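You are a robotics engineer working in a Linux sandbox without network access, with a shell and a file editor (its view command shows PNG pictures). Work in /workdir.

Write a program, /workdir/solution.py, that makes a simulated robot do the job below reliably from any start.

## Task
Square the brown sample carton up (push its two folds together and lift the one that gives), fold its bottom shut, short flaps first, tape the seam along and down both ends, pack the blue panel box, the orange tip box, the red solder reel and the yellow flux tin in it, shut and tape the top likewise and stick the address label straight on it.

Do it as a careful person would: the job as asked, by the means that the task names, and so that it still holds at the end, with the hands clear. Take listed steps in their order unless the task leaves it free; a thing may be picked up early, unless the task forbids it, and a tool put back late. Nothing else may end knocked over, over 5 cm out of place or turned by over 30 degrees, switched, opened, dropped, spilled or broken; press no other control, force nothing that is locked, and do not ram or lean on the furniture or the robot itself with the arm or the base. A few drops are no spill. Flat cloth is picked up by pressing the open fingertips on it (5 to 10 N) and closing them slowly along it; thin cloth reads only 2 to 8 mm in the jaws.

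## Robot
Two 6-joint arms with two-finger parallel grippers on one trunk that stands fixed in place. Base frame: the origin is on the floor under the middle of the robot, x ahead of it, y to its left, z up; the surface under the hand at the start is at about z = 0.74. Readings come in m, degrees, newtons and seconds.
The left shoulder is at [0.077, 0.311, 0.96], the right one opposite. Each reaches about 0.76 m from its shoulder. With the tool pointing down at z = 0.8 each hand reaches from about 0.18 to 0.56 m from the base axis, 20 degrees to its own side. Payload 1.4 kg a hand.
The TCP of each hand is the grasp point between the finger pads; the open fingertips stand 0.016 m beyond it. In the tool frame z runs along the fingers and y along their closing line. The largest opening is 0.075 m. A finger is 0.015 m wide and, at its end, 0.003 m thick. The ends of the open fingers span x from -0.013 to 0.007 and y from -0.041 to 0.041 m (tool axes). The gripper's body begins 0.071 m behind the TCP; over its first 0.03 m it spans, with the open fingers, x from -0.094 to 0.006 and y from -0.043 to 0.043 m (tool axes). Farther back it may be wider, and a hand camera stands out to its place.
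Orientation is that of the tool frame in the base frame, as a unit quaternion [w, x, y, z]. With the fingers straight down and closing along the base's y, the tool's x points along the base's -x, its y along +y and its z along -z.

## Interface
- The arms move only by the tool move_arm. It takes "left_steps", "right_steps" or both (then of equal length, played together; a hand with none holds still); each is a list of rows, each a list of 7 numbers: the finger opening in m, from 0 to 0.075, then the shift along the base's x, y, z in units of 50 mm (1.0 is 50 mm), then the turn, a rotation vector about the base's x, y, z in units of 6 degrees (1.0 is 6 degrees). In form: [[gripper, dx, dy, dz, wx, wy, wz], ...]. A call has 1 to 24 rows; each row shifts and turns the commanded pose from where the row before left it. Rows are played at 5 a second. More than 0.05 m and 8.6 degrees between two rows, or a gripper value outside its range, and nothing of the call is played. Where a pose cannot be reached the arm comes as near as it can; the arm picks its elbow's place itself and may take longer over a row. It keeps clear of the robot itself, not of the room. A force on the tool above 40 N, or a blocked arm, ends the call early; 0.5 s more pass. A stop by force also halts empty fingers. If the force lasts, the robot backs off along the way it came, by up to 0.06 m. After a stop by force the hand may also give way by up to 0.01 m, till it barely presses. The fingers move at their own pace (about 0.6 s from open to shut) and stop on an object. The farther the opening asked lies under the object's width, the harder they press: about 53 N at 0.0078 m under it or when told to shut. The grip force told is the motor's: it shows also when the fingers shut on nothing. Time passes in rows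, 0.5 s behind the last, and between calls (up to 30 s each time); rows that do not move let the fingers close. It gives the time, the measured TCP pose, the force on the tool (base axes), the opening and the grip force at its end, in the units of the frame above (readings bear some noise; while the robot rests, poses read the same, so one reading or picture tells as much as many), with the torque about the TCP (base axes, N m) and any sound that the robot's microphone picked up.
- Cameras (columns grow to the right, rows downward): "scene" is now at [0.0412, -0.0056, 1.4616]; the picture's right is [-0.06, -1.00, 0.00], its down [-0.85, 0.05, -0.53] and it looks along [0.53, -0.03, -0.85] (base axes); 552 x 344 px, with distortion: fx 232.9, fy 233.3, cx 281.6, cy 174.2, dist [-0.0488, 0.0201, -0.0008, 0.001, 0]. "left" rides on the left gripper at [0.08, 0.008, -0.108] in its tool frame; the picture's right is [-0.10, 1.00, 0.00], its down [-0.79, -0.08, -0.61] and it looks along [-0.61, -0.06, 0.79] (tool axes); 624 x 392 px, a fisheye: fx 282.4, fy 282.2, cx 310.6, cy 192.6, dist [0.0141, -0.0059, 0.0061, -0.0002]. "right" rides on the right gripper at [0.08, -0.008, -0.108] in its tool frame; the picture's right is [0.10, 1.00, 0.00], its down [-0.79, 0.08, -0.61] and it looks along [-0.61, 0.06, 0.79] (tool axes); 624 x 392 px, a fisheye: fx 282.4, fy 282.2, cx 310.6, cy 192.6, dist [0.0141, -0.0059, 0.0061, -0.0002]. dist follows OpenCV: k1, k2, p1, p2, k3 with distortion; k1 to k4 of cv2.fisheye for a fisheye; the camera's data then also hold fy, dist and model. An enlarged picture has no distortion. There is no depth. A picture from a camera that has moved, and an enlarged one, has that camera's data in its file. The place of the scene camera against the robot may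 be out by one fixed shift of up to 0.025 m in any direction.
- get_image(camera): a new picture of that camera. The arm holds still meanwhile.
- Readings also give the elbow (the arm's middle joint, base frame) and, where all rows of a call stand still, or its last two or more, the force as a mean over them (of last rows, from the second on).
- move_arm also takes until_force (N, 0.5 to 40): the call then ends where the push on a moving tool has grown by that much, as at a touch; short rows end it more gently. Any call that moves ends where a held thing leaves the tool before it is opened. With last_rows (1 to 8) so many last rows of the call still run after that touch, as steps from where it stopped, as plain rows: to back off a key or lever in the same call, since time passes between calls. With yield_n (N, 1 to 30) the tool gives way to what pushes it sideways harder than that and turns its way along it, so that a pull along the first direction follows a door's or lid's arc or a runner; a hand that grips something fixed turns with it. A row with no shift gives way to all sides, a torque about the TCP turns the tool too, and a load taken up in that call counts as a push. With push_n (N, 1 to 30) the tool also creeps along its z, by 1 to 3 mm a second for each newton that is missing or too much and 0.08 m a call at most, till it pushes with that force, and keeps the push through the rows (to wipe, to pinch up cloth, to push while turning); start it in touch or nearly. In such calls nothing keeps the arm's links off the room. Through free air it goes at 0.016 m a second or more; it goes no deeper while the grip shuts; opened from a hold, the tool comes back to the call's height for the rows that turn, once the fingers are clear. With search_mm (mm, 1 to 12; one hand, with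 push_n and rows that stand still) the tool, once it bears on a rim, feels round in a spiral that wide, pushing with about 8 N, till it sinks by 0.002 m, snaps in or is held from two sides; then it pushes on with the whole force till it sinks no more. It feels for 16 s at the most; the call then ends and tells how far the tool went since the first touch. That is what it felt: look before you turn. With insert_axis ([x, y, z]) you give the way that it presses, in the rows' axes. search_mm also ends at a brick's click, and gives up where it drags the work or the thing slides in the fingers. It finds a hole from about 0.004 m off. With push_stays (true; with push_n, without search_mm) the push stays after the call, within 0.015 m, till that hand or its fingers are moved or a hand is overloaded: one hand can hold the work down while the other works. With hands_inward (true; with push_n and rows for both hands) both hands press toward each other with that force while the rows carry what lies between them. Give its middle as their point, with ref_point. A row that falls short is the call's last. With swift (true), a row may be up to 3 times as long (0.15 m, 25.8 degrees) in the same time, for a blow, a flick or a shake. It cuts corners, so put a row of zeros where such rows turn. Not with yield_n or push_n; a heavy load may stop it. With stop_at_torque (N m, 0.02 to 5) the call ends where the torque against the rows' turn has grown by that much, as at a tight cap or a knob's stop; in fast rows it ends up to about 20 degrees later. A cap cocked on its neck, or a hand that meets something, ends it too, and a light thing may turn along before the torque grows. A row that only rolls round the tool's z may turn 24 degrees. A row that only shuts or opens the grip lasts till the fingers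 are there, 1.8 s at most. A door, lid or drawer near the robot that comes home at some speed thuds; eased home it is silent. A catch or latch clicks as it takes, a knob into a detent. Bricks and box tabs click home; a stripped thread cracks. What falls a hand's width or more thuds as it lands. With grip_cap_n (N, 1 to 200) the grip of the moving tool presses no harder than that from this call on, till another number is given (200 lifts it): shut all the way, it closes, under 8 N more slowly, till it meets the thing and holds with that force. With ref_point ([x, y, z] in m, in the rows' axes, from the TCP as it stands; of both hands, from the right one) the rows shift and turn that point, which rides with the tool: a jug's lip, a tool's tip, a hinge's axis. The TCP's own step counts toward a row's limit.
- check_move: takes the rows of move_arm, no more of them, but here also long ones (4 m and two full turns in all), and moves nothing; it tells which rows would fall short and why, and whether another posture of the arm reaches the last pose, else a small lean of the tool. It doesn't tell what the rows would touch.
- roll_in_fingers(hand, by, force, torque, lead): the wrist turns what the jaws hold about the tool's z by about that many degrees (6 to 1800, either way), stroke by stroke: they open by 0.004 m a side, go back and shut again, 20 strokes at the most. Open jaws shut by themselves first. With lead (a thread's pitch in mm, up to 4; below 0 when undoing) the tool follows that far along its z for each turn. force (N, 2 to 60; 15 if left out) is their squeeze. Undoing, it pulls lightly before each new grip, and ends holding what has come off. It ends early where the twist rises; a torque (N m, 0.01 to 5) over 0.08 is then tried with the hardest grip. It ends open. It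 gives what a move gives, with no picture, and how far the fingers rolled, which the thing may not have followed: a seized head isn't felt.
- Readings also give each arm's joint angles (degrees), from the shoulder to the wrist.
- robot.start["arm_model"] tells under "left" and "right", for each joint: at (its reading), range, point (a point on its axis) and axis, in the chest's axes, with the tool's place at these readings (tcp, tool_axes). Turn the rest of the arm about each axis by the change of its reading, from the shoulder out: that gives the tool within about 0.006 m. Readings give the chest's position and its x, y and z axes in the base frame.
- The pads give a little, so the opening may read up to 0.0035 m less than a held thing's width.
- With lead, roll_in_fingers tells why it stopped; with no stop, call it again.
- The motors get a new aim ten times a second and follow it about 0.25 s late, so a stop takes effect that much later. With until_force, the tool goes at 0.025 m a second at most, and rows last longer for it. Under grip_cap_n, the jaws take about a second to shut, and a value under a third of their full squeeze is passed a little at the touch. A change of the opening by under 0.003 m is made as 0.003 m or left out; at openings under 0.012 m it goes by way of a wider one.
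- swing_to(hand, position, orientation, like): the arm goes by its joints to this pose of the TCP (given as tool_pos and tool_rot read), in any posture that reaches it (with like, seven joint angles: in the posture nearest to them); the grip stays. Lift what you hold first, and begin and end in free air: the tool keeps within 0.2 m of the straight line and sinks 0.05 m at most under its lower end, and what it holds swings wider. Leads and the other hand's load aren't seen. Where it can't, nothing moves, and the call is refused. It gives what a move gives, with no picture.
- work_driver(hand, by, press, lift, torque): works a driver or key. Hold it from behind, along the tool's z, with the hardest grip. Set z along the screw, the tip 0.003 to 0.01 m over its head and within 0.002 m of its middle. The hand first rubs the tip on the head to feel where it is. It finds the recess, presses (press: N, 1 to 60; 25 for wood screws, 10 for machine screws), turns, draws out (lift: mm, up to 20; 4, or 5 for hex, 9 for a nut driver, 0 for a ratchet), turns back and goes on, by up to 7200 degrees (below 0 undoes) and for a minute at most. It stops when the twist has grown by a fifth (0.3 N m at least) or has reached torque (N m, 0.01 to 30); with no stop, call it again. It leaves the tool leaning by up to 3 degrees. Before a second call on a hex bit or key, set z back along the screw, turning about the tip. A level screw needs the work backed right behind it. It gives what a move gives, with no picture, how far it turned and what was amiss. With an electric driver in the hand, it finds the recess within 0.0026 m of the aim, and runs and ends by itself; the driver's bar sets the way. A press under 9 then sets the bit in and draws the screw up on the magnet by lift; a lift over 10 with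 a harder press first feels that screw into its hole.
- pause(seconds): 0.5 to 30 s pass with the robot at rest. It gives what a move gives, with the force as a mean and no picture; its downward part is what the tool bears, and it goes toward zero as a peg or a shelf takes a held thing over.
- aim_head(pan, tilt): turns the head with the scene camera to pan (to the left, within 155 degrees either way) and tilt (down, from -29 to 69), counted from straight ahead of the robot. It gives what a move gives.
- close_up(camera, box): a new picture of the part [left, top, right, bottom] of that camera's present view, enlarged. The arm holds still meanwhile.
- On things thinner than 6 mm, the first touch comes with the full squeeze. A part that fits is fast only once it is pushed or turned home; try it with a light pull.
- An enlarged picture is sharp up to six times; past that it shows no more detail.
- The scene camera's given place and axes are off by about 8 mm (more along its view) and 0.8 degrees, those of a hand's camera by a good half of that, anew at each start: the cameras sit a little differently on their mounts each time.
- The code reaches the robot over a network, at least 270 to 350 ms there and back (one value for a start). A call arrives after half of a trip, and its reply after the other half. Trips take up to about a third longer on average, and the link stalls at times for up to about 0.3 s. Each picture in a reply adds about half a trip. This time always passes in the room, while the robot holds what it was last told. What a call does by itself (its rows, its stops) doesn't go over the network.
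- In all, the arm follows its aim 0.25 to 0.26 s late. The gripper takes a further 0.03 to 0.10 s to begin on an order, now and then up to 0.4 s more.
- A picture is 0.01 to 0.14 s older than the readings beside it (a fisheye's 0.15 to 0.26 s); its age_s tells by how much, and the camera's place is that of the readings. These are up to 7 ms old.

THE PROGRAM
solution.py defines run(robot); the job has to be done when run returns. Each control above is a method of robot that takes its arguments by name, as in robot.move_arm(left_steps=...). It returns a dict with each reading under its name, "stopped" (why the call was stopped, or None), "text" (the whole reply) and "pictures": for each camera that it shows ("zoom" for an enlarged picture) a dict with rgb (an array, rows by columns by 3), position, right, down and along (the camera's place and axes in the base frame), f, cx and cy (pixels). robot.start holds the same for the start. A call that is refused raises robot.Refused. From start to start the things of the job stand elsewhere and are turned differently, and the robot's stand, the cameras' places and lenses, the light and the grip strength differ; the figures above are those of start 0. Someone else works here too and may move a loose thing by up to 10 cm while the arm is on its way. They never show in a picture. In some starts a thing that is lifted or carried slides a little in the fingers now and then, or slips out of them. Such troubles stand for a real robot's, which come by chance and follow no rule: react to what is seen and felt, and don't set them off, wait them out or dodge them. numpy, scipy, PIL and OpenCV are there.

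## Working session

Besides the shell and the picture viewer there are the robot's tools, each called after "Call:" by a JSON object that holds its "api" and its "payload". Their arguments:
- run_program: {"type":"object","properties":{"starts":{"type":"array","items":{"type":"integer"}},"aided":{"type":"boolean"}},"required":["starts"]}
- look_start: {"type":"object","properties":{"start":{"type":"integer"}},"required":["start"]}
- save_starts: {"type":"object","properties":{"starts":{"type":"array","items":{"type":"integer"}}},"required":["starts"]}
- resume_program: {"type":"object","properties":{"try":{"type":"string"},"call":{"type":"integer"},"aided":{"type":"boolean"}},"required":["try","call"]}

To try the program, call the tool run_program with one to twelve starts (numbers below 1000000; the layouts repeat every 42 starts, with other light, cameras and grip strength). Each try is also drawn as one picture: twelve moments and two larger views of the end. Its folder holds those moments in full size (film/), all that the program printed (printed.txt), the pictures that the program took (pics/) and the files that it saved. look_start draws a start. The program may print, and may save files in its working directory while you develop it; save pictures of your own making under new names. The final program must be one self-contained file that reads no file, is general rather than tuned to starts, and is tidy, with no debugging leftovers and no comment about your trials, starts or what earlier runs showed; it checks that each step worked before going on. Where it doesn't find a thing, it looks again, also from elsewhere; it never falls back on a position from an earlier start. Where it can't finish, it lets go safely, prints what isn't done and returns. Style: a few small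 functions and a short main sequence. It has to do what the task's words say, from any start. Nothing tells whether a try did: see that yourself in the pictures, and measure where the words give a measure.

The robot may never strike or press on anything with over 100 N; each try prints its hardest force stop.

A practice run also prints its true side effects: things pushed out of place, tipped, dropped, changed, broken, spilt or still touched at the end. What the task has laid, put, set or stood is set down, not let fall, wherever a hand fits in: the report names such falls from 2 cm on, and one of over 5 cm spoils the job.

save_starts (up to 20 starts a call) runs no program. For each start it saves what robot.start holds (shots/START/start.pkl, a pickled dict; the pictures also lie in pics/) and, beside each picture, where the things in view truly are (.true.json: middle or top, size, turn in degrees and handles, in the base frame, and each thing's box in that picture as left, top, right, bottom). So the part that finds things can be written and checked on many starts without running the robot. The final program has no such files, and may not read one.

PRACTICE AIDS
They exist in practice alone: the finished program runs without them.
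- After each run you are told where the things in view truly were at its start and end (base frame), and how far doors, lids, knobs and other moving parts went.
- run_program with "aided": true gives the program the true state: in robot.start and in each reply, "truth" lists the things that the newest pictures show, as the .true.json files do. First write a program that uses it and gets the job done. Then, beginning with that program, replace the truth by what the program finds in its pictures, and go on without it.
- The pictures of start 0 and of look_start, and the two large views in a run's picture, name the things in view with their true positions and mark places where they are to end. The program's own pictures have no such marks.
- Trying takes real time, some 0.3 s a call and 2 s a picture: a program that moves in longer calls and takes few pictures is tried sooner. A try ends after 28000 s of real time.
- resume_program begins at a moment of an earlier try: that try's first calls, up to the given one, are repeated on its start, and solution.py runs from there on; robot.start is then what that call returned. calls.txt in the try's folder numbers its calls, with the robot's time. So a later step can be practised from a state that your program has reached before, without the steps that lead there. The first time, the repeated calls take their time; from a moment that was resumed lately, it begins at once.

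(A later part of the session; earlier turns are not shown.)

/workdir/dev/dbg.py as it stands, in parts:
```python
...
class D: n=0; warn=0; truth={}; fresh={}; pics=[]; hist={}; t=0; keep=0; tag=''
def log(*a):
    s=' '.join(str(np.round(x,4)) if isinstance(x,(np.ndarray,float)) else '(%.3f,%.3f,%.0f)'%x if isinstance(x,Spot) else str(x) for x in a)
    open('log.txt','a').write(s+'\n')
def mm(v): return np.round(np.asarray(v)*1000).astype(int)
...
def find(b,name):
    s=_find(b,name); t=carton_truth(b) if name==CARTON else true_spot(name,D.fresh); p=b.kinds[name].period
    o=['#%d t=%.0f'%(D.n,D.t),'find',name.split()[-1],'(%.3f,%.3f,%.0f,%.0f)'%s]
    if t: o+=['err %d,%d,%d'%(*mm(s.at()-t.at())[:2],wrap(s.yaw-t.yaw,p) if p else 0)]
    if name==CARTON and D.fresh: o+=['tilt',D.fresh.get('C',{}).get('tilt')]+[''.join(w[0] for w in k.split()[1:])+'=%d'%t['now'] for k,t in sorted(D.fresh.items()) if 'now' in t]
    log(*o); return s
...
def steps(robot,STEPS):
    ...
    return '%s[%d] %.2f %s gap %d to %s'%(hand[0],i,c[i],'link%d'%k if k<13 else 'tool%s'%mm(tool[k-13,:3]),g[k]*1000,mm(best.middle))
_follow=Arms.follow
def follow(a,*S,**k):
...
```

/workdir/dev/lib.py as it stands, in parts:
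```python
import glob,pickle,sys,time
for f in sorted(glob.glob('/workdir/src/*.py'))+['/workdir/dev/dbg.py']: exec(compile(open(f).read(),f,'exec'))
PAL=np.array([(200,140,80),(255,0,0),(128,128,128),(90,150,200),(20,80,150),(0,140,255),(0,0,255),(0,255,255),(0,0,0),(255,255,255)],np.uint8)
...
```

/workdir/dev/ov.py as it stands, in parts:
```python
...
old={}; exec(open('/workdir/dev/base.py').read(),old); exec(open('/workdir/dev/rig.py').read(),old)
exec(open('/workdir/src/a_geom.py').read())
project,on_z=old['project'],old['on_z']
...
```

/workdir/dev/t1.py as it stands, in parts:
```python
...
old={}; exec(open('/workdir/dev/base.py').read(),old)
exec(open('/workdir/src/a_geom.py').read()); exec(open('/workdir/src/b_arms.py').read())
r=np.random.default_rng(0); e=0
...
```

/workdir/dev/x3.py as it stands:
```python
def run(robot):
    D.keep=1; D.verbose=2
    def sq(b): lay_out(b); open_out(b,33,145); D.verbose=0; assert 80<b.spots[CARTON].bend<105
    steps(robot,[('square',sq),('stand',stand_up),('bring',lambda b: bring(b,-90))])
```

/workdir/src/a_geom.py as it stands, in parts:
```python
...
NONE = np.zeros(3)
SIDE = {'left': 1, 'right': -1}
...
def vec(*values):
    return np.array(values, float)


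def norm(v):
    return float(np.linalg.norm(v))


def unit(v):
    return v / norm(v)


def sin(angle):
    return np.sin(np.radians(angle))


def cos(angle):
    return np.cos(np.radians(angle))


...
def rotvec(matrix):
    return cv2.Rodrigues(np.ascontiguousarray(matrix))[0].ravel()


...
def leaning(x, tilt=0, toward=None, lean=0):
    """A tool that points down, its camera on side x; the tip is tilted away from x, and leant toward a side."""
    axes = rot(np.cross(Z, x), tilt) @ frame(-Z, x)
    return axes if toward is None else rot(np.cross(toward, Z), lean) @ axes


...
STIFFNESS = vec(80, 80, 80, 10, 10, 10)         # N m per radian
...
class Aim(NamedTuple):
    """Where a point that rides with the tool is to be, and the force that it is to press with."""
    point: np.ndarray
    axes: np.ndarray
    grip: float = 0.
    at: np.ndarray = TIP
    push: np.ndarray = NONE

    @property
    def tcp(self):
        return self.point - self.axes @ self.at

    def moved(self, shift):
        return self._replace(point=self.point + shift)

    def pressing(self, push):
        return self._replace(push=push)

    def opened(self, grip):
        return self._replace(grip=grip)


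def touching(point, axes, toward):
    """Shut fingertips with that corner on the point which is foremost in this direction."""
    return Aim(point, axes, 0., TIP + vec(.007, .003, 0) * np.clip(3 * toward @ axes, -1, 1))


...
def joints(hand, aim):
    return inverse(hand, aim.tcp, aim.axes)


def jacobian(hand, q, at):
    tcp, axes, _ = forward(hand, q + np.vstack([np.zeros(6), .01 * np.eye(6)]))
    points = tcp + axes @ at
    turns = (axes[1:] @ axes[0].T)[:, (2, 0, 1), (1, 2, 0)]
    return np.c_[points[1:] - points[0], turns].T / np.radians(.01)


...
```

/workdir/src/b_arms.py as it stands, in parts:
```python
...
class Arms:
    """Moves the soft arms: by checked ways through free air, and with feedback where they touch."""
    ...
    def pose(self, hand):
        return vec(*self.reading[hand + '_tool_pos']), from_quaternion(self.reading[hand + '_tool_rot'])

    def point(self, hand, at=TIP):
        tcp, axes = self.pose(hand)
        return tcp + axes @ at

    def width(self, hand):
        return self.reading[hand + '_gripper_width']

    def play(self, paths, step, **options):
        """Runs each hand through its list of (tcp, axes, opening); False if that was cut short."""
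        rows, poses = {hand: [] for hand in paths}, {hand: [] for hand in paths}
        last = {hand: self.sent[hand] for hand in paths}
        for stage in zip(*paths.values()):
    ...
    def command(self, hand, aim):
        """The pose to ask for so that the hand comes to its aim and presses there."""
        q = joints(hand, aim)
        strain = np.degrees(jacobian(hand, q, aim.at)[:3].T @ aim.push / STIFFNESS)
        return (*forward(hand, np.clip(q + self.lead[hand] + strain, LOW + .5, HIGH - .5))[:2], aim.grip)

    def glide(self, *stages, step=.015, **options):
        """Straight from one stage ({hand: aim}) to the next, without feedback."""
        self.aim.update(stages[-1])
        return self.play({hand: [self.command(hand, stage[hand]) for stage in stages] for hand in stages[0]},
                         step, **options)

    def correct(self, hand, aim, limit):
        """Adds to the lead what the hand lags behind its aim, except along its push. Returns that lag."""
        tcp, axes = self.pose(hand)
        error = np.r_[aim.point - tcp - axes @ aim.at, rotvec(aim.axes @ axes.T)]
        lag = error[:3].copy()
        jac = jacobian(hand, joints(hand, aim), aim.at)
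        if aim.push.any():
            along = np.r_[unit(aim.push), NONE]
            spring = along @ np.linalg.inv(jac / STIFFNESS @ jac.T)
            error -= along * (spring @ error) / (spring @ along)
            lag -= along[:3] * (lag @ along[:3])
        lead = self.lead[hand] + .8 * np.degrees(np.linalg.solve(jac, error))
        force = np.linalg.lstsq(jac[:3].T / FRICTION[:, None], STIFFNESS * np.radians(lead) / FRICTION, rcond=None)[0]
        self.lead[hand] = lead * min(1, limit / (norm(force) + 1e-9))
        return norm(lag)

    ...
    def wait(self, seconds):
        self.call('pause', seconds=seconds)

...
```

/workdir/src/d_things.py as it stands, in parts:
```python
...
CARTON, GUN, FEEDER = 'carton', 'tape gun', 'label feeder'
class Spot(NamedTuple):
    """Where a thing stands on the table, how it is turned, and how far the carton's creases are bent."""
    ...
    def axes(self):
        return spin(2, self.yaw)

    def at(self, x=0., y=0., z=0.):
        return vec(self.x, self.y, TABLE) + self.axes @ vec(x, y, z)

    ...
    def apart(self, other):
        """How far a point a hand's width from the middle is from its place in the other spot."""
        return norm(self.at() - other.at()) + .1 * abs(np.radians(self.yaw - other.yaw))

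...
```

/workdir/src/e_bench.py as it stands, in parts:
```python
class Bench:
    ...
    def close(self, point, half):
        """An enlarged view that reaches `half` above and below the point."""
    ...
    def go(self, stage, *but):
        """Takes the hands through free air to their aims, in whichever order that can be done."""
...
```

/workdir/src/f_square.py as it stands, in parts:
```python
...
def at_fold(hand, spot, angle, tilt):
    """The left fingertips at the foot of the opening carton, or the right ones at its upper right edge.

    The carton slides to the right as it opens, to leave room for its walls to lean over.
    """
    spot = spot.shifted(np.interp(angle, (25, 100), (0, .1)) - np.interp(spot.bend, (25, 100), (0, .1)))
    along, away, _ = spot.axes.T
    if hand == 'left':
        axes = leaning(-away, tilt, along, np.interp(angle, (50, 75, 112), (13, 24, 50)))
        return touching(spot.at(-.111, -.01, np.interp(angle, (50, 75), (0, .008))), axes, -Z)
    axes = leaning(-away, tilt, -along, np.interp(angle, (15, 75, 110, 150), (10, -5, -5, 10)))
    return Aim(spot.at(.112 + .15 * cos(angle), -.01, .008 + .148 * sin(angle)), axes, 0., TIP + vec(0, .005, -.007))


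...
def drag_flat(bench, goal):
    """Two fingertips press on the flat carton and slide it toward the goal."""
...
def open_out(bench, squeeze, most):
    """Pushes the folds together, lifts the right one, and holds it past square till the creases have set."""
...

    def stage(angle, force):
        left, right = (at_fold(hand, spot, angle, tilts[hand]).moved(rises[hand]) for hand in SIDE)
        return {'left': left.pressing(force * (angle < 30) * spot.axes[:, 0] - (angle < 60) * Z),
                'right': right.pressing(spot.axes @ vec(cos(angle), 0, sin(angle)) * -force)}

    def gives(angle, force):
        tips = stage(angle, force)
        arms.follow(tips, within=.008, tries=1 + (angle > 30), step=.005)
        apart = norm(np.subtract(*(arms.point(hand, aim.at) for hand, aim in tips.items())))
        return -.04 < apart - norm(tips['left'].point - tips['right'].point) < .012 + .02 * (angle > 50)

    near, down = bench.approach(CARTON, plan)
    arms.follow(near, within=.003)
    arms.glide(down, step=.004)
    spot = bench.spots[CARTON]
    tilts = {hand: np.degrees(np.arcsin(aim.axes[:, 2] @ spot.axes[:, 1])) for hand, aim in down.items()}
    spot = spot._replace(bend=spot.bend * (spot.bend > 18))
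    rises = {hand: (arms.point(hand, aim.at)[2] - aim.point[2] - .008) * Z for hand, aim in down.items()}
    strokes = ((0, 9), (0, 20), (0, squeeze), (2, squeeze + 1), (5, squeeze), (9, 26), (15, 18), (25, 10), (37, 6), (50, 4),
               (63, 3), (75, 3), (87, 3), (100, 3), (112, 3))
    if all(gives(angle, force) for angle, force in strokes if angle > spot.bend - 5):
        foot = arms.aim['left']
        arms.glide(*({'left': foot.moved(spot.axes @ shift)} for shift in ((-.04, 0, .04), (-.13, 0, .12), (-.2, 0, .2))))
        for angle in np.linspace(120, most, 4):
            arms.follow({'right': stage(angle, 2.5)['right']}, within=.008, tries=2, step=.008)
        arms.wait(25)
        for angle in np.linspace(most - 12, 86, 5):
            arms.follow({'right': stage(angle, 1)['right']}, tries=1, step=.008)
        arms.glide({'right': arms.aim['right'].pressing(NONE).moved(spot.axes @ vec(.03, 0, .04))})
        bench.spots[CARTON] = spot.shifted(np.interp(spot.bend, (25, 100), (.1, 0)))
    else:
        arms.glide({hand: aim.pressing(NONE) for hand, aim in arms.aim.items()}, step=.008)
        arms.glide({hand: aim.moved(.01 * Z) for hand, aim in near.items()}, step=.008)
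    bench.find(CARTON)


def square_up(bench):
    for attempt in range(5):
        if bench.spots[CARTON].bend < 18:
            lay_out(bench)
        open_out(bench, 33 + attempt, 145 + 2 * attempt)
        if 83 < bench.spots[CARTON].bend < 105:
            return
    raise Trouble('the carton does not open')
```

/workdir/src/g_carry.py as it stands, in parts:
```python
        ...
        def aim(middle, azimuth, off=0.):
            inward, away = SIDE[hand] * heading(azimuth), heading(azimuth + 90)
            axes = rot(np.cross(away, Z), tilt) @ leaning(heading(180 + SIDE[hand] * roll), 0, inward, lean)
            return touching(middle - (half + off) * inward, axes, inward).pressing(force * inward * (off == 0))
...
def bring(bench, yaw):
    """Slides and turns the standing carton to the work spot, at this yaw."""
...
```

```bash
cd /workdir && dev/lg 047 - 45; dev/lg 052 survey 30
```

```text
runs/047_start0
#24 t=43 find gun (0.416,-0.298,10,0) err -3,8,0
#25 t=43 find carton (0.391,-0.027,-84,0) err 0,2,0 tilt 0 lw=2
#26 t=43 find feeder (0.357,0.292,-103,0) err 1,-1,0
#27 t=43 find box (0.603,0.133,-40,0) err -2,0,2
#28 t=43 find box (0.668,-0.416,-79,0) err -7,9,1
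#29 t=43 find reel (0.545,0.259,-90,0) err -1,0,0
#30 t=43 find tin (0.493,-0.497,-90,0) err -5,10,0
[0.0204 0.0029 -0.0169 -0.0002 0.0052 -0.0039] edges [230 702 567 -609]
== survey call 30 t=43
#31 t=43 find carton (0.392,-0.027,-84,0) err 1,2,0 tilt 0 lw=2
#34 t=58 find carton (0.392,-0.028,-84,0) err 1,1,0 tilt 0 lw=2
#37 t=66 find carton (0.358,0.000,-108,0) err 2,5,0 tilt 0 lw=2
#40 t=71 find carton (0.359,-0.001,-108,0) err 3,5,0 tilt 0 lw=2
#42 t=77 find carton (0.354,-0.001,-108,0) err 3,4,0 tilt 0 lw=2
#45 t=85 find carton (0.352,-0.002,-108,0) err 1,3,0 tilt 0 lw=2
#61 t=118 find carton (0.385,0.092,-105,9) err 3,8,0 tilt 0 lw=11
#62 t=118 find carton (0.366,0.012,-104,0) err 5,0,1 tilt 0 lw=11
#65 t=127 find carton (0.367,0.015,-105,0) err 6,3,1 tilt 0 lw=11
#68 t=134 find carton (0.350,0.003,-111,0) err 2,4,0 tilt 0 lw=2
#71 t=142 find carton (0.349,0.001,-111,0) err 1,2,0 tilt 0 lw=2
#87 t=176 find carton (0.385,0.095,-108,6) err 2,6,0 tilt 0 lw=7
#88 t=176 find carton (0.362,0.018,-107,0) err 2,0,0 tilt 0 lw=7
#91 t=185 find carton (0.364,0.022,-108,0) err 4,4,0 tilt 0 lw=7
#93 t=192 find carton (0.350,0.005,-111,0) err 2,4,0 tilt 0 lw=3
#96 t=199 find carton (0.349,0.002,-111,0) err 1,1,0 tilt 0 lw=3
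#112 t=233 find carton (0.386,0.094,-108,5) err 4,7,0 tilt 0 lw=7
#113 t=233 find carton (0.361,0.017,-108,0) err 3,1,1 tilt 0 lw=7
#116 t=242 find carton (0.362,0.020,-108,0) err 4,4,1 tilt 0 lw=7
#118 t=248 find carton (0.348,0.003,-112,0) err 2,4,0 tilt 0 lw=3
#121 t=255 find carton (0.348,0.003,-111,0) err 2,3,0 tilt 0 lw=3
#137 t=288 find carton (0.374,0.094,-109,7) err 0,5,0 tilt 0 lw=7
<run_path>.Trouble: the carton does not open
real 269 sim 288 calls 137
runs/047_start1
#24 t=47 find gun (0.522,-0.257,10,0) err 3,-1,0
#25 t=47 find carton (0.505,0.065,-90,0) err 2,-3,1 tilt 0 lw=2
#26 t=47 find feeder (0.480,0.333,-90,0) err -1,-2,0
#27 t=47 find box (0.691,0.180,-9,0) err -1,-3,1
#28 t=47 find box (0.602,-0.436,-138,0) err 3,-5,0
#29 t=47 find reel (0.616,0.308,-90,0) err -3,-3,0
#30 t=47 find tin (0.446,-0.396,-90,0) err 3,-4,0
[-0.012 0.0081 -0.0034 -0.0037 0.0154 -0.0084] edges [324 812 610 -578]
== survey call 30 t=47
#31 t=47 find carton (0.505,0.065,-90,0) tilt None lw=2
#34 t=64 find carton (0.505,0.065,-90,0) tilt None lw=2
#37 t=75 find carton (0.430,-0.037,-121,0) tilt None lw=2
#40 t=82 find carton (0.429,-0.039,-121,0) tilt None lw=2
 ! 45 move_arm ['stopped in row 23 (right hand): the arm was blocked (hand on something outside)']
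 ! 47 move_arm ['stopped in row 18 (right hand): the force on the tool passed its limit at 40 N (the readings are from after the stop)']
#57 t=136 find carton (0.506,0.069,-124,4) tilt None lw=2
#58 t=136 find carton (0.463,0.002,-123,0) tilt None lw=2
#63 t=148 find carton (0.463,0.004,-123,0) tilt None lw=2
#66 t=156 find carton (0.427,-0.029,-121,0) tilt None lw=2
#69 t=164 find carton (0.427,-0.029,-121,0) tilt None lw=2
 ! 76 move_arm ['stopped in row 2 (right hand): the arm was blocked (hand on something outside)']
 ! 79 move_arm ['stopped in row 4 (right hand): the arm was blocked']
#87 t=212 find carton (0.472,0.061,-116,4) tilt None lw=2
#88 t=212 find carton (0.440,-0.007,-116,0) tilt None lw=2
#93 t=224 find carton (0.441,-0.005,-116,0) tilt None lw=2
#96 t=231 find carton (0.426,-0.033,-125,0) tilt None lw=2
#99 t=235 find carton (0.426,-0.034,-125,0) tilt None lw=2
#101 t=242 find carton (0.424,-0.027,-117,0) tilt None lw=2
#104 t=248 find carton (0.424,-0.028,-117,0) tilt None lw=2
#120 t=283 find carton (0.458,0.053,-118,4) tilt None lw=2
#121 t=283 find carton (0.425,-0.014,-117,0) tilt None lw=2
#124 t=291 find carton (0.425,-0.014,-117,0) tilt None lw=2
#126 t=297 find carton (0.427,-0.035,-125,0) tilt None lw=2
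#129 t=301 find carton (0.427,-0.035,-125,0) tilt None lw=2
#131 t=308 find carton (0.426,-0.027,-117,0) tilt None lw=2
#134 t=314 find carton (0.427,-0.026,-117,0) tilt None lw=2
#150 t=349 find carton (0.469,0.071,-114,4) tilt None lw=2
<run_path>.Trouble: the carton does not open
real 305 sim 349 calls 150
runs/047_start8
#24 t=43 find gun (0.319,-0.255,11,0) err 0,1,0
#25 t=43 find carton (0.286,0.072,-104,0) tilt None lw=2
#26 t=43 find feeder (0.264,0.349,-87,0) err -4,3,0
#27 t=43 find box (0.537,0.334,-58,0) err -3,2,0
#28 t=43 find box (0.258,-0.423,-113,0) err 0,0,1
#29 t=43 find reel (0.385,0.355,-90,0) err -4,2,0
#30 t=43 find tin (0.466,-0.478,-90,0) err 0,1,0
[-0.0219 -0.0042 -0.0036 0.0015 0.0091 -0.0046] edges [168 606 621 -571]
== survey call 30 t=43
#31 t=43 find carton (0.286,0.072,-104,0) tilt None lw=2
#34 t=57 find carton (0.288,0.072,-103,0) tilt None lw=2
#37 t=68 find carton (0.442,0.065,-90,0) err -1,2,1 tilt 0 lw=2
#40 t=75 find carton (0.443,0.065,-90,0) err 0,1,1 tilt 0 lw=2
#55 t=105 find carton (0.435,0.154,-89,26) err -3,0,0 tilt 0 lw=13
#58 t=109 find carton (0.436,0.154,-87,16) err -2,0,0 tilt 0 lw=13
#79 t=172 find carton (0.450,0.002,-83,170) err 12,-154,4 tilt 0 lw=13
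== square call 79 t=172
#82 t=179 find carton (0.450,0.003,-83,167) err 12,-153,5 tilt 0 lw=13
#86 t=192 find carton (0.396,0.047,-84,2) err -44,-36,3 tilt 0 lw=13
== stand call 86 t=192
#89 t=196 find carton (0.370,0.057,-84,-7) err -70,-26,4 tilt 0 lw=13
#92 t=199 find carton (0.370,0.057,-83,-6) err -70,-26,5 tilt 0 lw=13
#96 t=208 find carton (0.368,0.058,-80,-7) err -72,-25,8 tilt 0 lw=13
#99 t=212 find carton (0.367,0.058,-82,-8) err -73,-25,6 tilt 0 lw=13
#103 t=222 find carton (0.368,0.059,-82,-8) err -72,-24,6 tilt 0 lw=13
#106 t=226 find carton (0.368,0.057,-82,-7) err -72,-25,6 tilt 0 lw=13
#110 t=235 find carton (0.349,0.056,-59,-16) err -91,-27,29 tilt 0 lw=13
#113 t=242 find carton (0.359,0.054,-59,-28) err -37,-100,28 tilt 0
#117 t=253 find carton (0.351,0.056,-59,-18) err -89,-26,29 tilt 0 lw=13
#120 t=260 find carton (0.362,0.054,-57,-28) err -34,-100,31 tilt 0
#123 t=263 find carton (0.362,0.054,-56,-28) err -34,-100,31 tilt 0
#127 t=274 find carton (0.361,0.054,-57,-27) err -79,-29,31 tilt 0 lw=13
#131 t=285 find carton (0.363,0.053,-57,-30) err -33,-101,31 tilt 0
#135 t=296 find carton (0.349,0.057,-58,-16) err -91,-26,30 tilt 0 lw=13
#139 t=306 find carton (0.359,0.054,-58,-26) err -37,-100,29 tilt 0
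#144 t=318 find carton (0.349,0.056,-58,-17) err -91,-27,30 tilt 0 lw=13
<run_path>.Trouble: the carton does not come to its place
real 243 sim 318 calls 144
runs/052_start0
== survey call 30 t=43
#31 t=43 find carton (0.391,-0.026,-83,0) err 0,4,0 tilt 0 lw=2
#34 t=58 find carton (0.392,-0.030,-84,0) err 1,0,0 tilt 0 lw=2
#36 t=64 find carton (0.397,-0.007,-103,0) err 2,5,0 tilt 0 lw=2
#39 t=70 find carton (0.397,-0.007,-103,0) err 2,5,0 tilt 0 lw=2
#41 t=75 find carton (0.392,-0.001,-100,0) err 1,5,0 tilt 0 lw=2
#44 t=82 find carton (0.408,0.067,-98,-10) err 4,-1,1 tilt 0 lw=2
#46 L [1 -1 2] [1 0 0] R [0 0 1] [0 -1 0] [404 68] lw=2
#49 L [0 -9 1] [-2 8 3] R [-7 5 1] [-4 -9 2] [403 63] lw=2
#51 L [0 -12 2] [5 19 0] R [0 7 2] [-7 -18 3] [405 63] lw=2
#53 L [0 -16 3] [8 28 1] R [7 9 3] [-7 -30 3] [406 63] lw=2
#55 L [0 -15 2] [2 28 2] R [7 9 -2] [-5 -29 0] [406 63] lw=2
#57 L [-1 -14 2] [3 27 1] R [2 9 -1] [-3 -25 -2] [405 64] lw=2
#59 L [-1 -11 1] [4 18 2] R [-5 7 -3] [-4 -19 -1] [403 64] lw=2
#61 L [0 -9 1] [3 11 3] R [-7 3 -4] [-2 -11 -4] [403 64] lw=2
#63 L [0 -6 1] [2 4 5] R [-1 -5 -5] [1 -4 -1] [405 64] lw=2
#66 L [2 11 0] [-3 1 6] R [0 0 -1] [3 -2 0] [405 66] lw=2
#69 L [3 18 0] [-2 8 7] R [-4 -7 -2] [0 -3 0] [403 59] lw=2
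#72 t=130 find carton (0.401,0.057,-96,-10) err 5,-1,1 tilt 0 lw=2
 def sq(b): lay_out(b); open_out(b,33,145); D.verbose=0; assert 80<b.spots[CARTON].bend<105
 ^^^^^^^^^^^^^^^^^^^^^^^^^^^
AssertionError
real 134 sim 130 calls 72
runs/052_start1
== survey call 30 t=47
#31 t=47 find carton (0.506,0.066,-91,0) tilt None lw=2
#34 t=64 find carton (0.506,0.066,-91,0) err 4,-2,1 tilt 0 lw=2
#37 t=72 find carton (0.427,0.028,-90,0) err 2,-2,1 tilt 0 lw=2
#40 t=80 find carton (0.430,0.102,-89,-7) err 4,-3,2 tilt 0 lw=2
#42 L [1 1 1] [-1 0 1] R [1 2 1] [-4 -2 2] [426 105] lw=2
#45 L [-4 -6 1] [-1 9 2] R [0 9 3] [-2 -8 -1] [428 99] lw=2
#47 L [-3 -10 2] [-2 17 2] R [3 12 4] [-1 -16 1] [430 98] lw=2
#49 L [-3 -14 3] [-5 28 4] R [10 16 6] [3 -26 1] [432 98] lw=2
#51 L [-2 -14 3] [-6 29 3] R [8 15 -1] [4 -27 0] [431 97] lw=2
#53 L [0 -17 2] [-3 23 3] R [-6 9 -7] [5 -24 0] [429 93] lw=2
#55 L [4 -15 1] [-1 17 3] R [-17 5 -7] [1 -18 -1] [428 92] lw=6
#57 L [5 -9 1] [-3 9 2] R [-3 4 -5] [3 -9 0] [433 95] lw=11
#59 L [6 0 0] [1 2 1] R [1 2 -5] [-1 -3 -1] [435 103] lw=5
#62 L [6 18 -1] [-2 0 4] R [1 4 -2] [0 0 -1] [435 101] lw=2
#65 t=124 find carton (0.437,0.095,-88,-7) err 4,-4,1 tilt 0 lw=2
 def sq(b): lay_out(b); open_out(b,33,145); D.verbose=0; assert 80<b.spots[CARTON].bend<105
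 ^^^^^^^^^^^^^^^^^^^^^^^^^^^
AssertionError
real 125 sim 124 calls 65
```

```bash
cd /workdir && cat > dev/x4.py <<'EOF'
def trial(b):
    a=b.arms; goal=Spot(.38,-.04,-90); b.find(CARTON)
    for ll,lr,h,lift in ((28,22,2,8),(13,10,2,8),(13,22,2,8),(28,10,2,8),(20,20,2,8),(13,32,2,8),(28,22,2,2),(13,22,-1,8),(5,22,2,8),(13,22,2,20),(13,0,2,8),(36,22,2,8)):
        if b.spots[CARTON].apart(goal)>.025: drag_flat(b,goal)
        spot=b.find(CARTON); along,away,_=spot.axes.T
        L=touching(spot.at(-.186,-.01,.001),leaning(-away,0,along,ll),-Z); R=touching(spot.at(.186,-.01,.001),leaning(-away,0,-along,lr),-Z)
        S=lambda z: {'left':L.moved(z*Z-.016*along),'right':R.moved(z*Z+.016*along)}
        b.go(S(.04)); a.follow(S(.012),within=.003); a.glide(S(-.008),step=.004)
        L2=L.moved((a.point('left',L.at)[2]-L.point[2]-.001)*Z+.006*along); R2=R.moved((a.point('right',R.at)[2]-R.point[2]+h/1000)*Z-.006*along); o=[]
        more=0
        for z,f in ((0,7),(0,14),(lift,16),(lift,20),(lift,24),(lift,28),(lift,32)):
            s={'left':L2.pressing((f+more)*along-Z),'right':R2.moved(z/1000*Z).pressing(-(f+more)*along)}
            a.glide(s,step=.004); a.wait(1)
            F=[a.reading[k+'_ft_force']@along for k in SIDE]; real=(F[1]-F[0])/2; more+=.7*(f-real)*(f>10)
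            d=norm(a.point('left',L.at)-a.point('right',R.at))
            if z:
                b.close(spot.at(.07),.15); lw=D.fresh.get('C left wall',{}).get('now',0); o+=['|%.0fN %.1f t%.1f'%(real,lw,D.fresh.get('C',{}).get('tilt',-1))]
                if lw>4: break
            if d<.335: o+=['SLIP',f]; break
        log('TRIAL',ll,lr,h,lift,*o,mm(d),mm([a.point('left',L.at)[2]-.74,a.point('right',R.at)[2]-.74]),[int(np.degrees(np.arcsin(SIDE[k]*a.pose(k)[1][:,2]@along))) for k in SIDE])
        a.glide({'left':L2.pressing(2*along),'right':R2.pressing(-2*along)},S(.004),S(.04))
def run(robot):
    steps(robot,[('trial',trial)])
EOF
dev/res 050_start19 survey dev/x4.py
```

```text
runs/050_start19 call 30
13:05:30
```

Call:
{"api": "resume_program", "payload": {"try": "050_start19", "call": 30, "aided": true}}

```text
start 19: the program ran to its end; ended at 619 s after 305 calls; force stops 1, the hardest at 40 N; side effects: so gun was pushed out of place; picture: runs/053_start19/film.png
truly, at the start (base frame, m): brown sample carton middle [0.315, 0.086, 0.742], turned -87.0 degrees; blue panel box middle [0.452, 0.382, 0.759], turned -2.0 degrees; brown sample carton inside top [0.273, 0.083, 0.818], turned -87.0 degrees; orange tip box middle [0.612, -0.425, 0.752], turned -87.0 degrees; red solder reel middle [0.562, 0.427, 0.756], turned -39.0 degrees; yellow flux tin middle [0.624, -0.252, 0.755], turned 19.0 degrees; address label middle [0.296, 0.338, 0.815], turned -98.0 degrees; brown sample carton back bottom flap middle [0.238, -0.069, 0.751], turned to 0.0 degrees (shut 90.0, open 0.0); brown sample carton back wall middle [0.324, -0.064, 0.751], turned to 178.0 degrees (shut 90.0, open 0.0); label feeder middle [0.329, 0.334,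 0.777], turned -98.0 degrees; brown sample carton front bottom flap middle [0.229, 0.081, 0.742], turned to 0.0 degrees (shut 90.0, open 0.0); brown sample carton back top flap middle [0.41, -0.058, 0.751], turned to 0.0 degrees (shut 90.0, open 0.0); brown sample carton left bottom flap middle [0.231, 0.116, 0.748], turned to 0.0 degrees (shut 90.0, open 0.0); brown sample carton left wall middle [0.313, 0.121, 0.748], turned to 2.0 degrees (shut 90.0, open 0.0); brown sample carton front top flap middle [0.401, 0.091, 0.742], turned to 0.0 degrees (shut 90.0, open 0.0); brown sample carton left top flap middle [0.395, 0.126, 0.748], turned to 0.0 degrees (shut 90.0, open 0.0)
truly, at the end (base frame, m): brown sample carton middle [0.375, 0.047, 0.742], turned -89.0 degrees; blue panel box middle [0.452, 0.382, 0.759], turned -2.0 degrees; brown sample carton inside top [0.333, 0.046, 0.818], turned -89.0 degrees; orange tip box middle [0.612, -0.425, 0.752], turned -87.0 degrees; red solder reel middle [0.562, 0.427, 0.756], turned -39.0 degrees; yellow flux tin middle [0.624, -0.252, 0.755], turned 19.0 degrees; address label middle [0.296, 0.339, 0.815], turned -98.0 degrees; brown sample carton left wall middle [0.374, 0.082, 0.748], turned to 2.0 degrees (shut 90.0, open 0.0); brown sample carton right wall middle [0.379, -0.139, 0.744], turned to 2.0 degrees (shut 90.0, open 0.0); brown sample carton right bottom flap middle [0.297, -0.14, 0.744], turned to 0.1 degrees (shut 90.0, open 0.0); brown sample carton left bottom flap middle [0.292, 0.08, 0.748], turned to 0.0 degrees (shut 90.0, open 0.0); brown sample carton left top flap middle [0.456, 0.084, 0.748], turned to 0.1 degrees (shut 90.0, open 0.0); brown sample carton back wall middle [0.378, -0.103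, 0.751], turned to 178.0 degrees (shut 90.0, open 0.0); label feeder middle [0.329, 0.334, 0.777], turned -98.0 degrees; brown sample carton back bottom flap middle [0.292, -0.105, 0.751], turned to 0.2 degrees (shut 90.0, open 0.0); brown sample carton front bottom flap middle [0.289, 0.045, 0.742], turned to 0.2 degrees (shut 90.0, open 0.0)
truly, parts that move: brown sample carton back bottom flap turns from 90 (shut) to 0 (open) degrees: 0 at the start, 0 to 0.2 on the way, 0.2 at the end; brown sample carton back wall turns from 90 (shut) to 0 (open) degrees: 178 at the start, 175 to 178 on the way, 178 at the end; brown sample carton front bottom flap turns from 90 (shut) to 0 (open) degrees: 0 at the start, 0 to 0.4 on the way, 0.2 at the end; brown sample carton back top flap turns from 90 (shut) to 0 (open) degrees: 0 at the start, 0 to 0.2 on the way, 0.2 at the end; brown sample carton left bottom flap turns from 90 (shut) to 0 (open) degrees: 0 at the start, 0 to 0 on the way, 0 at the end; brown sample carton left wall turns from 90 (shut) to 0 (open) degrees: 2 at the start, 2 to 5 on the way, 2 at the end; brown sample carton front top flap turns from 90 (shut) to 0 (open) degrees: 0 at the start, 0 to 0 on the way, 0 at the end; brown sample carton left top flap turns from 90 (shut) to 0 (open) degrees: 0 at the start, 0 to 0.1 on the way, 0.1 at the end
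```

```bash
cd /workdir && cat runs/053_start19/log.txt | grep -v find | cut -c1-220; cat dev/v
```

```text
TRIAL 28 22 2 8 SLIP 7 326 [10 11] [32, 23]
  ! 70 move_arm ['stopped in row 7 (right hand): the arm was blocked (hand on something outside)']
TRIAL 13 10 2 8 |16N 2.0 t1.0 |20N 2.0 t1.0 |24N 2.0 t1.0 |27N 2.0 t1.0 |2N 2.0 t0.0 360 [6 9] [12, 9]
  low comfort drag_flat -1.07
  ! 103 move_arm ['stopped in row 6 (right hand): the arm was blocked (hand on something outside)']
TRIAL 13 22 2 8 |15N 2.0 t1.0 |19N 2.0 t1.0 |23N 2.0 t1.0 |28N 2.0 t2.0 |1N 2.0 t0.0 364 [ 4 11] [11, 22]
TRIAL 28 10 2 8 |16N 2.1 t1.0 |20N 4.9 t0.0 357 [8 9] [28, 11]
  ! 146 move_arm ['stopped in row 6 (right hand): the arm was blocked (hand on something outside)']
TRIAL 20 20 2 8 |16N 2.0 t1.0 |19N 2.0 t1.0 |23N 2.0 t1.0 |28N 2.0 t1.0 |1N 2.0 t0.0 367 [6 8] [19, 19]
  ! 173 move_arm ['stopped in row 7 (left hand): the arm was blocked (hand on something outside)']
TRIAL 13 32 2 8 |17N 2.0 t1.0 |19N 2.0 t2.0 |23N 2.0 t2.0 |27N 2.0 t2.0 |2N 2.0 t0.0 364 [ 4 12] [12, 31]
TRIAL 28 22 2 2 |16N 2.0 t0.0 |20N 2.0 t0.0 |23N 2.0 t1.0 |27N 3.3 t0.0 |2N 2.0 t0.0 370 [8 5] [26, 21]
  ! 215 move_arm ['stopped in row 3 (right hand): the force on the tool passed its limit at 40 N']
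TRIAL 13 22 -1 8 |0N 2.0 t0.0 |0N 2.0 t0.0 SLIP 20 32 [121 102] [58, 65]
  ! 256 move_arm ['stopped in row 7 (left hand): the arm was blocked (hand on something outside)']
TRIAL 5 22 2 8 |16N 2.0 t1.0 |19N 2.0 t1.0 |25N 2.0 t1.0 |27N 2.0 t1.0 |1N 2.0 t0.0 361 [2 9] [4, 21]
  ! 283 move_arm ['stopped in row 6 (left hand): the arm was blocked (hand on something outside)']
TRIAL 13 22 2 20 |16N 2.0 t3.0 |20N 2.0 t3.0 |23N 2.0 t3.0 |28N 2.0 t4.0 |0N 2.0 t0.0 351 [ 4 25] [14, 22]
TRIAL 13 0 2 8 |16N 2.0 t1.0 |19N 2.0 t1.0 |23N 4.8 t0.0 347 [6 8] [14, 1]
  low comfort drag_flat 0.11
TRIAL 36 22 2 8 |17N 2.0 t1.0 |20N 2.0 t1.0 |23N 2.0 t1.0 |27N 5.0 t0.0 356 [ 8 12] [37, 23]
== trial  call 335  t=618
real 488 sim 618 calls 335
#!/bin/bash
# tile the last run's pictures: v cols width pattern [n-th last run]
cd /workdir; R=$(dev/last ${4:-1}); python3 dev/tile.py view/a.png $1 $2 $(ls $R/pics/*.png | grep -v /000_ | grep -E "${3:-.}")
```

```bash
cd /workdir && python3 - <<'EOF'
s=open('dev/x4.py').read()
import re
s=re.sub(r"for ll,lr,h,lift in .*:\n", "for ll,lr,h,lift in ((20,0,2,8),(20,-8,2,8),(13,-8,2,8),(24,0,2,8),(13,-15,2,8),(5,-8,2,8),(20,-15,2,8),(13,-8,0,12),(13,0,2,8),(28,0,2,8)):\n", s)
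s=s.replace("((0,7),(0,14),(lift,16),(lift,20),(lift,24),(lift,28),(lift,32))","((0,6),(0,12),(lift,13),(lift,16),(lift,19),(lift,22),(lift,25))")
open('dev/x4.py','w').write(s)
EOF
dev/res 050_start19 survey dev/x4.py
```

```text
runs/050_start19 call 30
13:14:45
```

Call:
{"api": "resume_program", "payload": {"try": "050_start19", "call": 30, "aided": true}}

```text
start 19: the program ran to its end; ended at 465 s after 235 calls; force stops 0; side effects: none; picture: runs/054_start19/film.png
truly, at the start (base frame, m): brown sample carton middle [0.315, 0.086, 0.742], turned -87.0 degrees; blue panel box middle [0.452, 0.382, 0.759], turned -2.0 degrees; brown sample carton inside top [0.273, 0.083, 0.818], turned -87.0 degrees; orange tip box middle [0.612, -0.425, 0.752], turned -87.0 degrees; red solder reel middle [0.562, 0.427, 0.756], turned -39.0 degrees; yellow flux tin middle [0.624, -0.252, 0.755], turned 19.0 degrees; address label middle [0.296, 0.338, 0.815], turned -98.0 degrees; brown sample carton back bottom flap middle [0.238, -0.069, 0.751], turned to 0.0 degrees (shut 90.0, open 0.0); brown sample carton back wall middle [0.324, -0.064, 0.751], turned to 178.0 degrees (shut 90.0, open 0.0); label feeder middle [0.329, 0.334, 0.777], turned -98.0 degrees; brown sample carton front bottom flap middle [0.229, 0.081, 0.742], turned to 0.0 degrees (shut 90.0, open 0.0); brown sample carton back top flap middle [0.41, -0.058, 0.751], turned to 0.0 degrees (shut 90.0, open 0.0); brown sample carton left bottom flap middle [0.231, 0.116, 0.748], turned to 0.0 degrees (shut 90.0, open 0.0); brown sample carton left wall middle [0.313, 0.121, 0.748], turned to 2.0 degrees (shut 90.0, open 0.0); brown sample carton front top flap middle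 [0.401, 0.091, 0.742], turned to 0.0 degrees (shut 90.0, open 0.0); brown sample carton left top flap middle [0.395, 0.126, 0.748], turned to 0.0 degrees (shut 90.0, open 0.0)
truly, at the end (base frame, m): brown sample carton middle [0.377, 0.068, 0.742], turned -89.0 degrees; blue panel box middle [0.452, 0.382, 0.759], turned -2.0 degrees; brown sample carton inside top [0.335, 0.068, 0.818], turned -89.0 degrees; orange tip box middle [0.612, -0.425, 0.752], turned -87.0 degrees; red solder reel middle [0.562, 0.427, 0.756], turned -39.0 degrees; yellow flux tin middle [0.624, -0.252, 0.755], turned 19.0 degrees; address label middle [0.296, 0.339, 0.815], turned -98.0 degrees; red tape gun middle [0.374, -0.305, 0.769], turned -10.0 degrees; brown sample carton left wall middle [0.377, 0.103, 0.748], turned to 2.0 degrees (shut 90.0, open 0.0); brown sample carton right wall middle [0.38, -0.117, 0.744], turned to 2.0 degrees (shut 90.0, open 0.0); brown sample carton left bottom flap middle [0.294, 0.103, 0.748], turned to 0.0 degrees (shut 90.0, open 0.0); brown sample carton right bottom flap middle [0.297, -0.118, 0.744], turned to -0.0 degrees (shut 90.0, open 0.0); brown sample carton left top flap middle [0.459, 0.104, 0.748], turned to 0.0 degrees (shut 90.0, open 0.0); brown sample carton back wall middle [0.379, -0.082, 0.751], turned to 178.0 degrees (shut 90.0, open 0.0); label feeder middle [0.329, 0.334, 0.777], turned -98.0 degrees; brown sample carton back bottom flap middle [0.293, -0.083, 0.751], turned to 0.0 degrees (shut 90.0, open 0.0)
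truly, parts that move: brown sample carton back bottom flap turns from 90 (shut) to 0 (open) degrees: 0 at the start, 0 to 0 on the way, 0 at the end; brown sample carton back wall turns from 90 (shut) to 0 (open) degrees: 178 at the start, 174.7 to 178 on the way, 178 at the end; brown sample carton front bottom flap turns from 90 (shut) to 0 (open) degrees: 0 at the start, 0 to 0.1 on the way, 0 at the end; brown sample carton back top flap turns from 90 (shut) to 0 (open) degrees: 0 at the start, 0 to 0 on the way, 0 at the end; brown sample carton left bottom flap turns from 90 (shut) to 0 (open) degrees: 0 at the start, 0 to 0 on the way, 0 at the end; brown sample carton left wall turns from 90 (shut) to 0 (open) degrees: 2 at the start, 2 to 5.3 on the way, 2 at the end; brown sample carton front top flap turns from 90 (shut) to 0 (open) degrees: 0 at the start, 0 to 0 on the way, 0 at the end; brown sample carton left top flap turns from 90 (shut) to 0 (open) degrees: 0 at the start, 0 to 0 on the way, 0 at the end
```

```bash
cd /workdir && cat $(dev/last)/log.txt | grep -v find | cut -c1-220
```

```text
TRIAL 20 0 2 8 |13N 2.0 t0.0 |15N 2.4 t0.0 |19N 2.4 t0.0 |21N 2.4 t0.0 |25N 2.9 t0.0 353 [7 3] [22, 0]
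TRIAL 20 -8 2 8 |14N 2.0 t1.0 |15N 4.8 t0.0 360 [6 8] [20, -8]
TRIAL 13 -8 2 8 |13N 2.0 t1.0 |16N 2.0 t1.0 |19N 2.0 t1.0 |21N 4.8 t0.0 354 [6 8] [14, -7]
TRIAL 24 0 2 8 |14N 2.1 t1.0 |16N 4.9 t0.0 361 [6 8] [24, 0]
TRIAL 13 -15 2 8 |12N 2.0 t1.0 |15N 2.0 t1.0 |18N 2.0 t1.0 |22N 2.0 t1.0 |24N 2.0 t1.0 354 [5 7] [13, -13]
TRIAL 5 -8 2 8 |12N 2.0 t0.0 |16N 2.0 t1.0 |19N 2.0 t1.0 |21N 2.0 t1.0 |24N 2.0 t1.0 350 [3 7] [4, -5]
TRIAL 20 -15 2 8 |13N 2.0 t1.0 |16N 5.3 t0.0 361 [5 9] [20, -15]
TRIAL 13 -8 0 12 |13N 2.0 t1.0 |15N 2.0 t1.0 |18N 2.0 t2.0 |23N 2.0 t2.0 |24N 2.0 t2.0 351 [ 4 11] [13, -5]
TRIAL 13 0 2 8 |13N 2.0 t1.0 |16N 2.0 t1.0 |19N 2.0 t1.0 |21N 2.1 t1.0 |24N 2.1 t1.0 351 [4 9] [13, 2]
TRIAL 28 0 2 8 |13N 2.0 t1.0 |16N 4.9 t0.0 363 [4 9] [28, 0]
== trial  call 265  t=464
real 385 sim 464 calls 265
```

```bash
cd /workdir && python3 - <<'EOF'
s=open('src/a_geom.py').read()
s=s.replace('''    """Where a point that rides with the tool is to be, and the force that it is to press with."""''','''    """Where a point that rides with the tool is to be, the force that it is to press with, and the drag to expect."""''')
s=s.replace('''    push: np.ndarray = NONE

''','''    push: np.ndarray = NONE
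    drag: np.ndarray = NONE

''')
s=s.replace('''    def pressing(self, push):
        return self._replace(push=push)''','''    def pressing(self, push, drag=NONE):
        return self._replace(push=push, drag=drag)''')
open('src/a_geom.py','w').write(s)
s=open('src/b_arms.py').read()
s=s.replace("[:3].T @ aim.push / STIFFNESS)","[:3].T @ (aim.push + aim.drag) / STIFFNESS)")
old=s[s.index("        tcp, axes = self.pose(hand)\n        error = np.r_"):s.index("        force = np.linalg.lstsq")]
new='''        tcp, axes = self.pose(hand)
        lag = shift = aim.point - tcp - axes @ aim.at
        jac = jacobian(hand, joints(hand, aim), aim.at)
        if aim.push.any():
            along = unit(aim.push)
            spring = along @ np.linalg.inv(jac[:3] / STIFFNESS @ jac[:3].T)
            shift = lag - along * (spring @ lag) / (spring @ along)
            lag = lag - along * (lag @ along)
        lead = self.lead[hand] + .8 * np.degrees(np.linalg.solve(jac, np.r_[shift, rotvec(aim.axes @ axes.T)]))
'''
s=s.replace(old,new)
open('src/b_arms.py','w').write(s)
s=open('src/f_square.py').read()
s=s.replace("np.interp(angle, (50, 75, 112), (13, 24, 50))","np.interp(angle, (50, 75, 112), (22, 27, 52))")
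s=s.replace("np.interp(angle, (15, 75, 110, 150), (10, -5, -5, 10))","np.interp(angle, (50, 100, 120, 150), (-6, -14, -14, 0))")
old=s[s.index("    def stage(angle, force):"):s.index("    near, down = bench.approach")]
new='''    def stage(angle):
        """The right hand presses along the wall that it lifts, and the left one bears that."""
        press = np.interp(angle, (5, 15, 25, 50, 75, 100), (squeeze, .8 * squeeze, 15, 9, 5.5, 4))
        lift = np.interp(angle, (0, 55), (.5, 4.5))
        push, drag = spot.axes @ vec(cos(angle), 0, sin(angle)) * -press, spot.axes @ vec(-sin(angle), 0, cos(angle)) * lift
        left, right = (at_fold(hand, spot, angle, tilts[hand]).moved(rises[hand]) for hand in SIDE)
        return {'left': left.pressing(-Z * (angle < 60), (push + drag) * vec(-1, -1, 0)), 'right': right.pressing(push, drag)}

    def gives(angle, part=1.):
        tips = {hand: aim.pressing(part * aim.push, part * aim.drag) for hand, aim in stage(angle).items()}
        if angle < 20:
            arms.glide(tips, step=.004)
        else:
            arms.follow(tips, within=.008, tries=2, step=.006)
        apart = norm(np.subtract(*(arms.point(hand, aim.at) for hand, aim in tips.items())))
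        return -.04 < apart - norm(tips['left'].point - tips['right'].point) < .01 + .02 * (angle > 50)

'''
s=s.replace(old,new)
old=s[s.index("    strokes = ((0, 9)"):s.index("        foot = arms.aim['left']")]
new='''    angles = [angle for angle in (0, 3, 6, 10, 16, 25, 37, 50, 63, 75, 87, 100, 112) if angle > spot.bend - 5]
    if gives(angles[0], .3) and gives(angles[0], .65) and all(map(gives, angles)):
'''
s=s.replace(old,new)
s=s.replace("stage(angle, 2.5)['right']","stage(angle)['right']")
s=s.replace("""arms.follow({'right': stage(angle, 1)['right']}, tries=1, step=.008)""","""arms.follow({'right': stage(angle)['right'].pressing(NONE)}, tries=1, step=.008)""")
s=s.replace("open_out(bench, 33 + attempt, 145 + 2 * attempt)","open_out(bench, 26 + attempt, 145 + 2 * attempt)")
open('src/f_square.py','w').write(s)
s=open('dev/dbg.py').read()
old=s[s.index("_follow=Arms.follow"):]
new='''_glide=Arms.glide
def glide(a,*S,**k):
    r=_glide(a,*S,**k); s=S[-1]
    if D.verbose>1: D.b.close(D.b.spots[CARTON].at(z=.08),.2)
    if D.verbose:
        o=['#%d'%D.n]
        for h in s: o+=[h[0].upper(),mm(a.point(h,s[h].at)-s[h].point),np.round(a.reading[h+'_ft_force']).astype(int)]
        if D.verbose>1: o+=[mm(D.fresh.get('C',{}).get('centre',[0,0])[:2]),D.fresh.get('C',{}).get('yaw'),D.fresh.get('C',{}).get('tilt')]+[''.join(w[0] for w in k.split()[1:])+'=%d'%t['now'] for k,t in sorted(D.fresh.items()) if 'now' in t and abs(t['now'])>1.5]
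        log(*o)
    return r
Arms.glide=glide; D.verbose=0
'''
s=s.replace(old,new)
open('dev/dbg.py','w').write(s)
open('dev/x3.py','w').write('''def run(robot):
    D.keep=0
    def sq(b): D.verbose=2; open_out(b,26,145); D.verbose=0; assert 80<b.spots[CARTON].bend<105
    steps(robot,[('lay',lay_out),('square',sq),('stand',stand_up),('bring',lambda b: bring(b,-90))])
''')
EOF
sed -n '/^def open_out/,/^def square_up/p' src/f_square.py; dev/mk dev/dbg.py dev/x3.py
```

```text
def open_out(bench, squeeze, most):
    """Pushes the folds together, lifts the right one, and holds it past square till the creases have set."""
    arms = bench.arms

    def plan(spot):
        tips = at_folds(bench, spot._replace(bend=spot.bend * (spot.bend > 18)))[0][0]
        return [{hand: aim.moved(height * Z) for hand, aim in tips.items()} for height in (.06, .008, -.012)]

    def stage(angle):
        """The right hand presses along the wall that it lifts, and the left one bears that."""
        press = np.interp(angle, (5, 15, 25, 50, 75, 100), (squeeze, .8 * squeeze, 15, 9, 5.5, 4))
        lift = np.interp(angle, (0, 55), (.5, 4.5))
        push, drag = spot.axes @ vec(cos(angle), 0, sin(angle)) * -press, spot.axes @ vec(-sin(angle), 0, cos(angle)) * lift
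        left, right = (at_fold(hand, spot, angle, tilts[hand]).moved(rises[hand]) for hand in SIDE)
        return {'left': left.pressing(-Z * (angle < 60), (push + drag) * vec(-1, -1, 0)), 'right': right.pressing(push, drag)}

    def gives(angle, part=1.):
        tips = {hand: aim.pressing(part * aim.push, part * aim.drag) for hand, aim in stage(angle).items()}
        if angle < 20:
            arms.glide(tips, step=.004)
        else:
            arms.follow(tips, within=.008, tries=2, step=.006)
        apart = norm(np.subtract(*(arms.point(hand, aim.at) for hand, aim in tips.items())))
        return -.04 < apart - norm(tips['left'].point - tips['right'].point) < .01 + .02 * (angle > 50)

    near, down = bench.approach(CARTON, plan)
    arms.follow(near, within=.003)
    arms.glide(down, step=.004)
    spot = bench.spots[CARTON]
    tilts = {hand: np.degrees(np.arcsin(aim.axes[:, 2] @ spot.axes[:, 1])) for hand, aim in down.items()}
    spot = spot._replace(bend=spot.bend * (spot.bend > 18))
    rises = {hand: (arms.point(hand, aim.at)[2] - aim.point[2] - .008) * Z for hand, aim in down.items()}
    angles = [angle for angle in (0, 3, 6, 10, 16, 25, 37, 50, 63, 75, 87, 100, 112) if angle > spot.bend - 5]
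    if gives(angles[0], .3) and gives(angles[0], .65) and all(map(gives, angles)):
        foot = arms.aim['left']
        arms.glide(*({'left': foot.moved(spot.axes @ shift)} for shift in ((-.04, 0, .04), (-.13, 0, .12), (-.2, 0, .2))))
        for angle in np.linspace(120, most, 4):
            arms.follow({'right': stage(angle)['right']}, within=.008, tries=2, step=.008)
        arms.wait(25)
        for angle in np.linspace(most - 12, 86, 5):
            arms.follow({'right': stage(angle)['right'].pressing(NONE)}, tries=1, step=.008)
        arms.glide({'right': arms.aim['right'].pressing(NONE).moved(spot.axes @ vec(.03, 0, .04))})
        bench.spots[CARTON] = spot.shifted(np.interp(spot.bend, (25, 100), (.1, 0)))
    else:
        arms.glide({hand: aim.pressing(NONE) for hand, aim in arms.aim.items()}, step=.008)
        arms.glide({hand: aim.moved(.01 * Z) for hand, aim in near.items()}, step=.008)
    bench.find(CARTON)


def square_up(bench):
13:23:53
```

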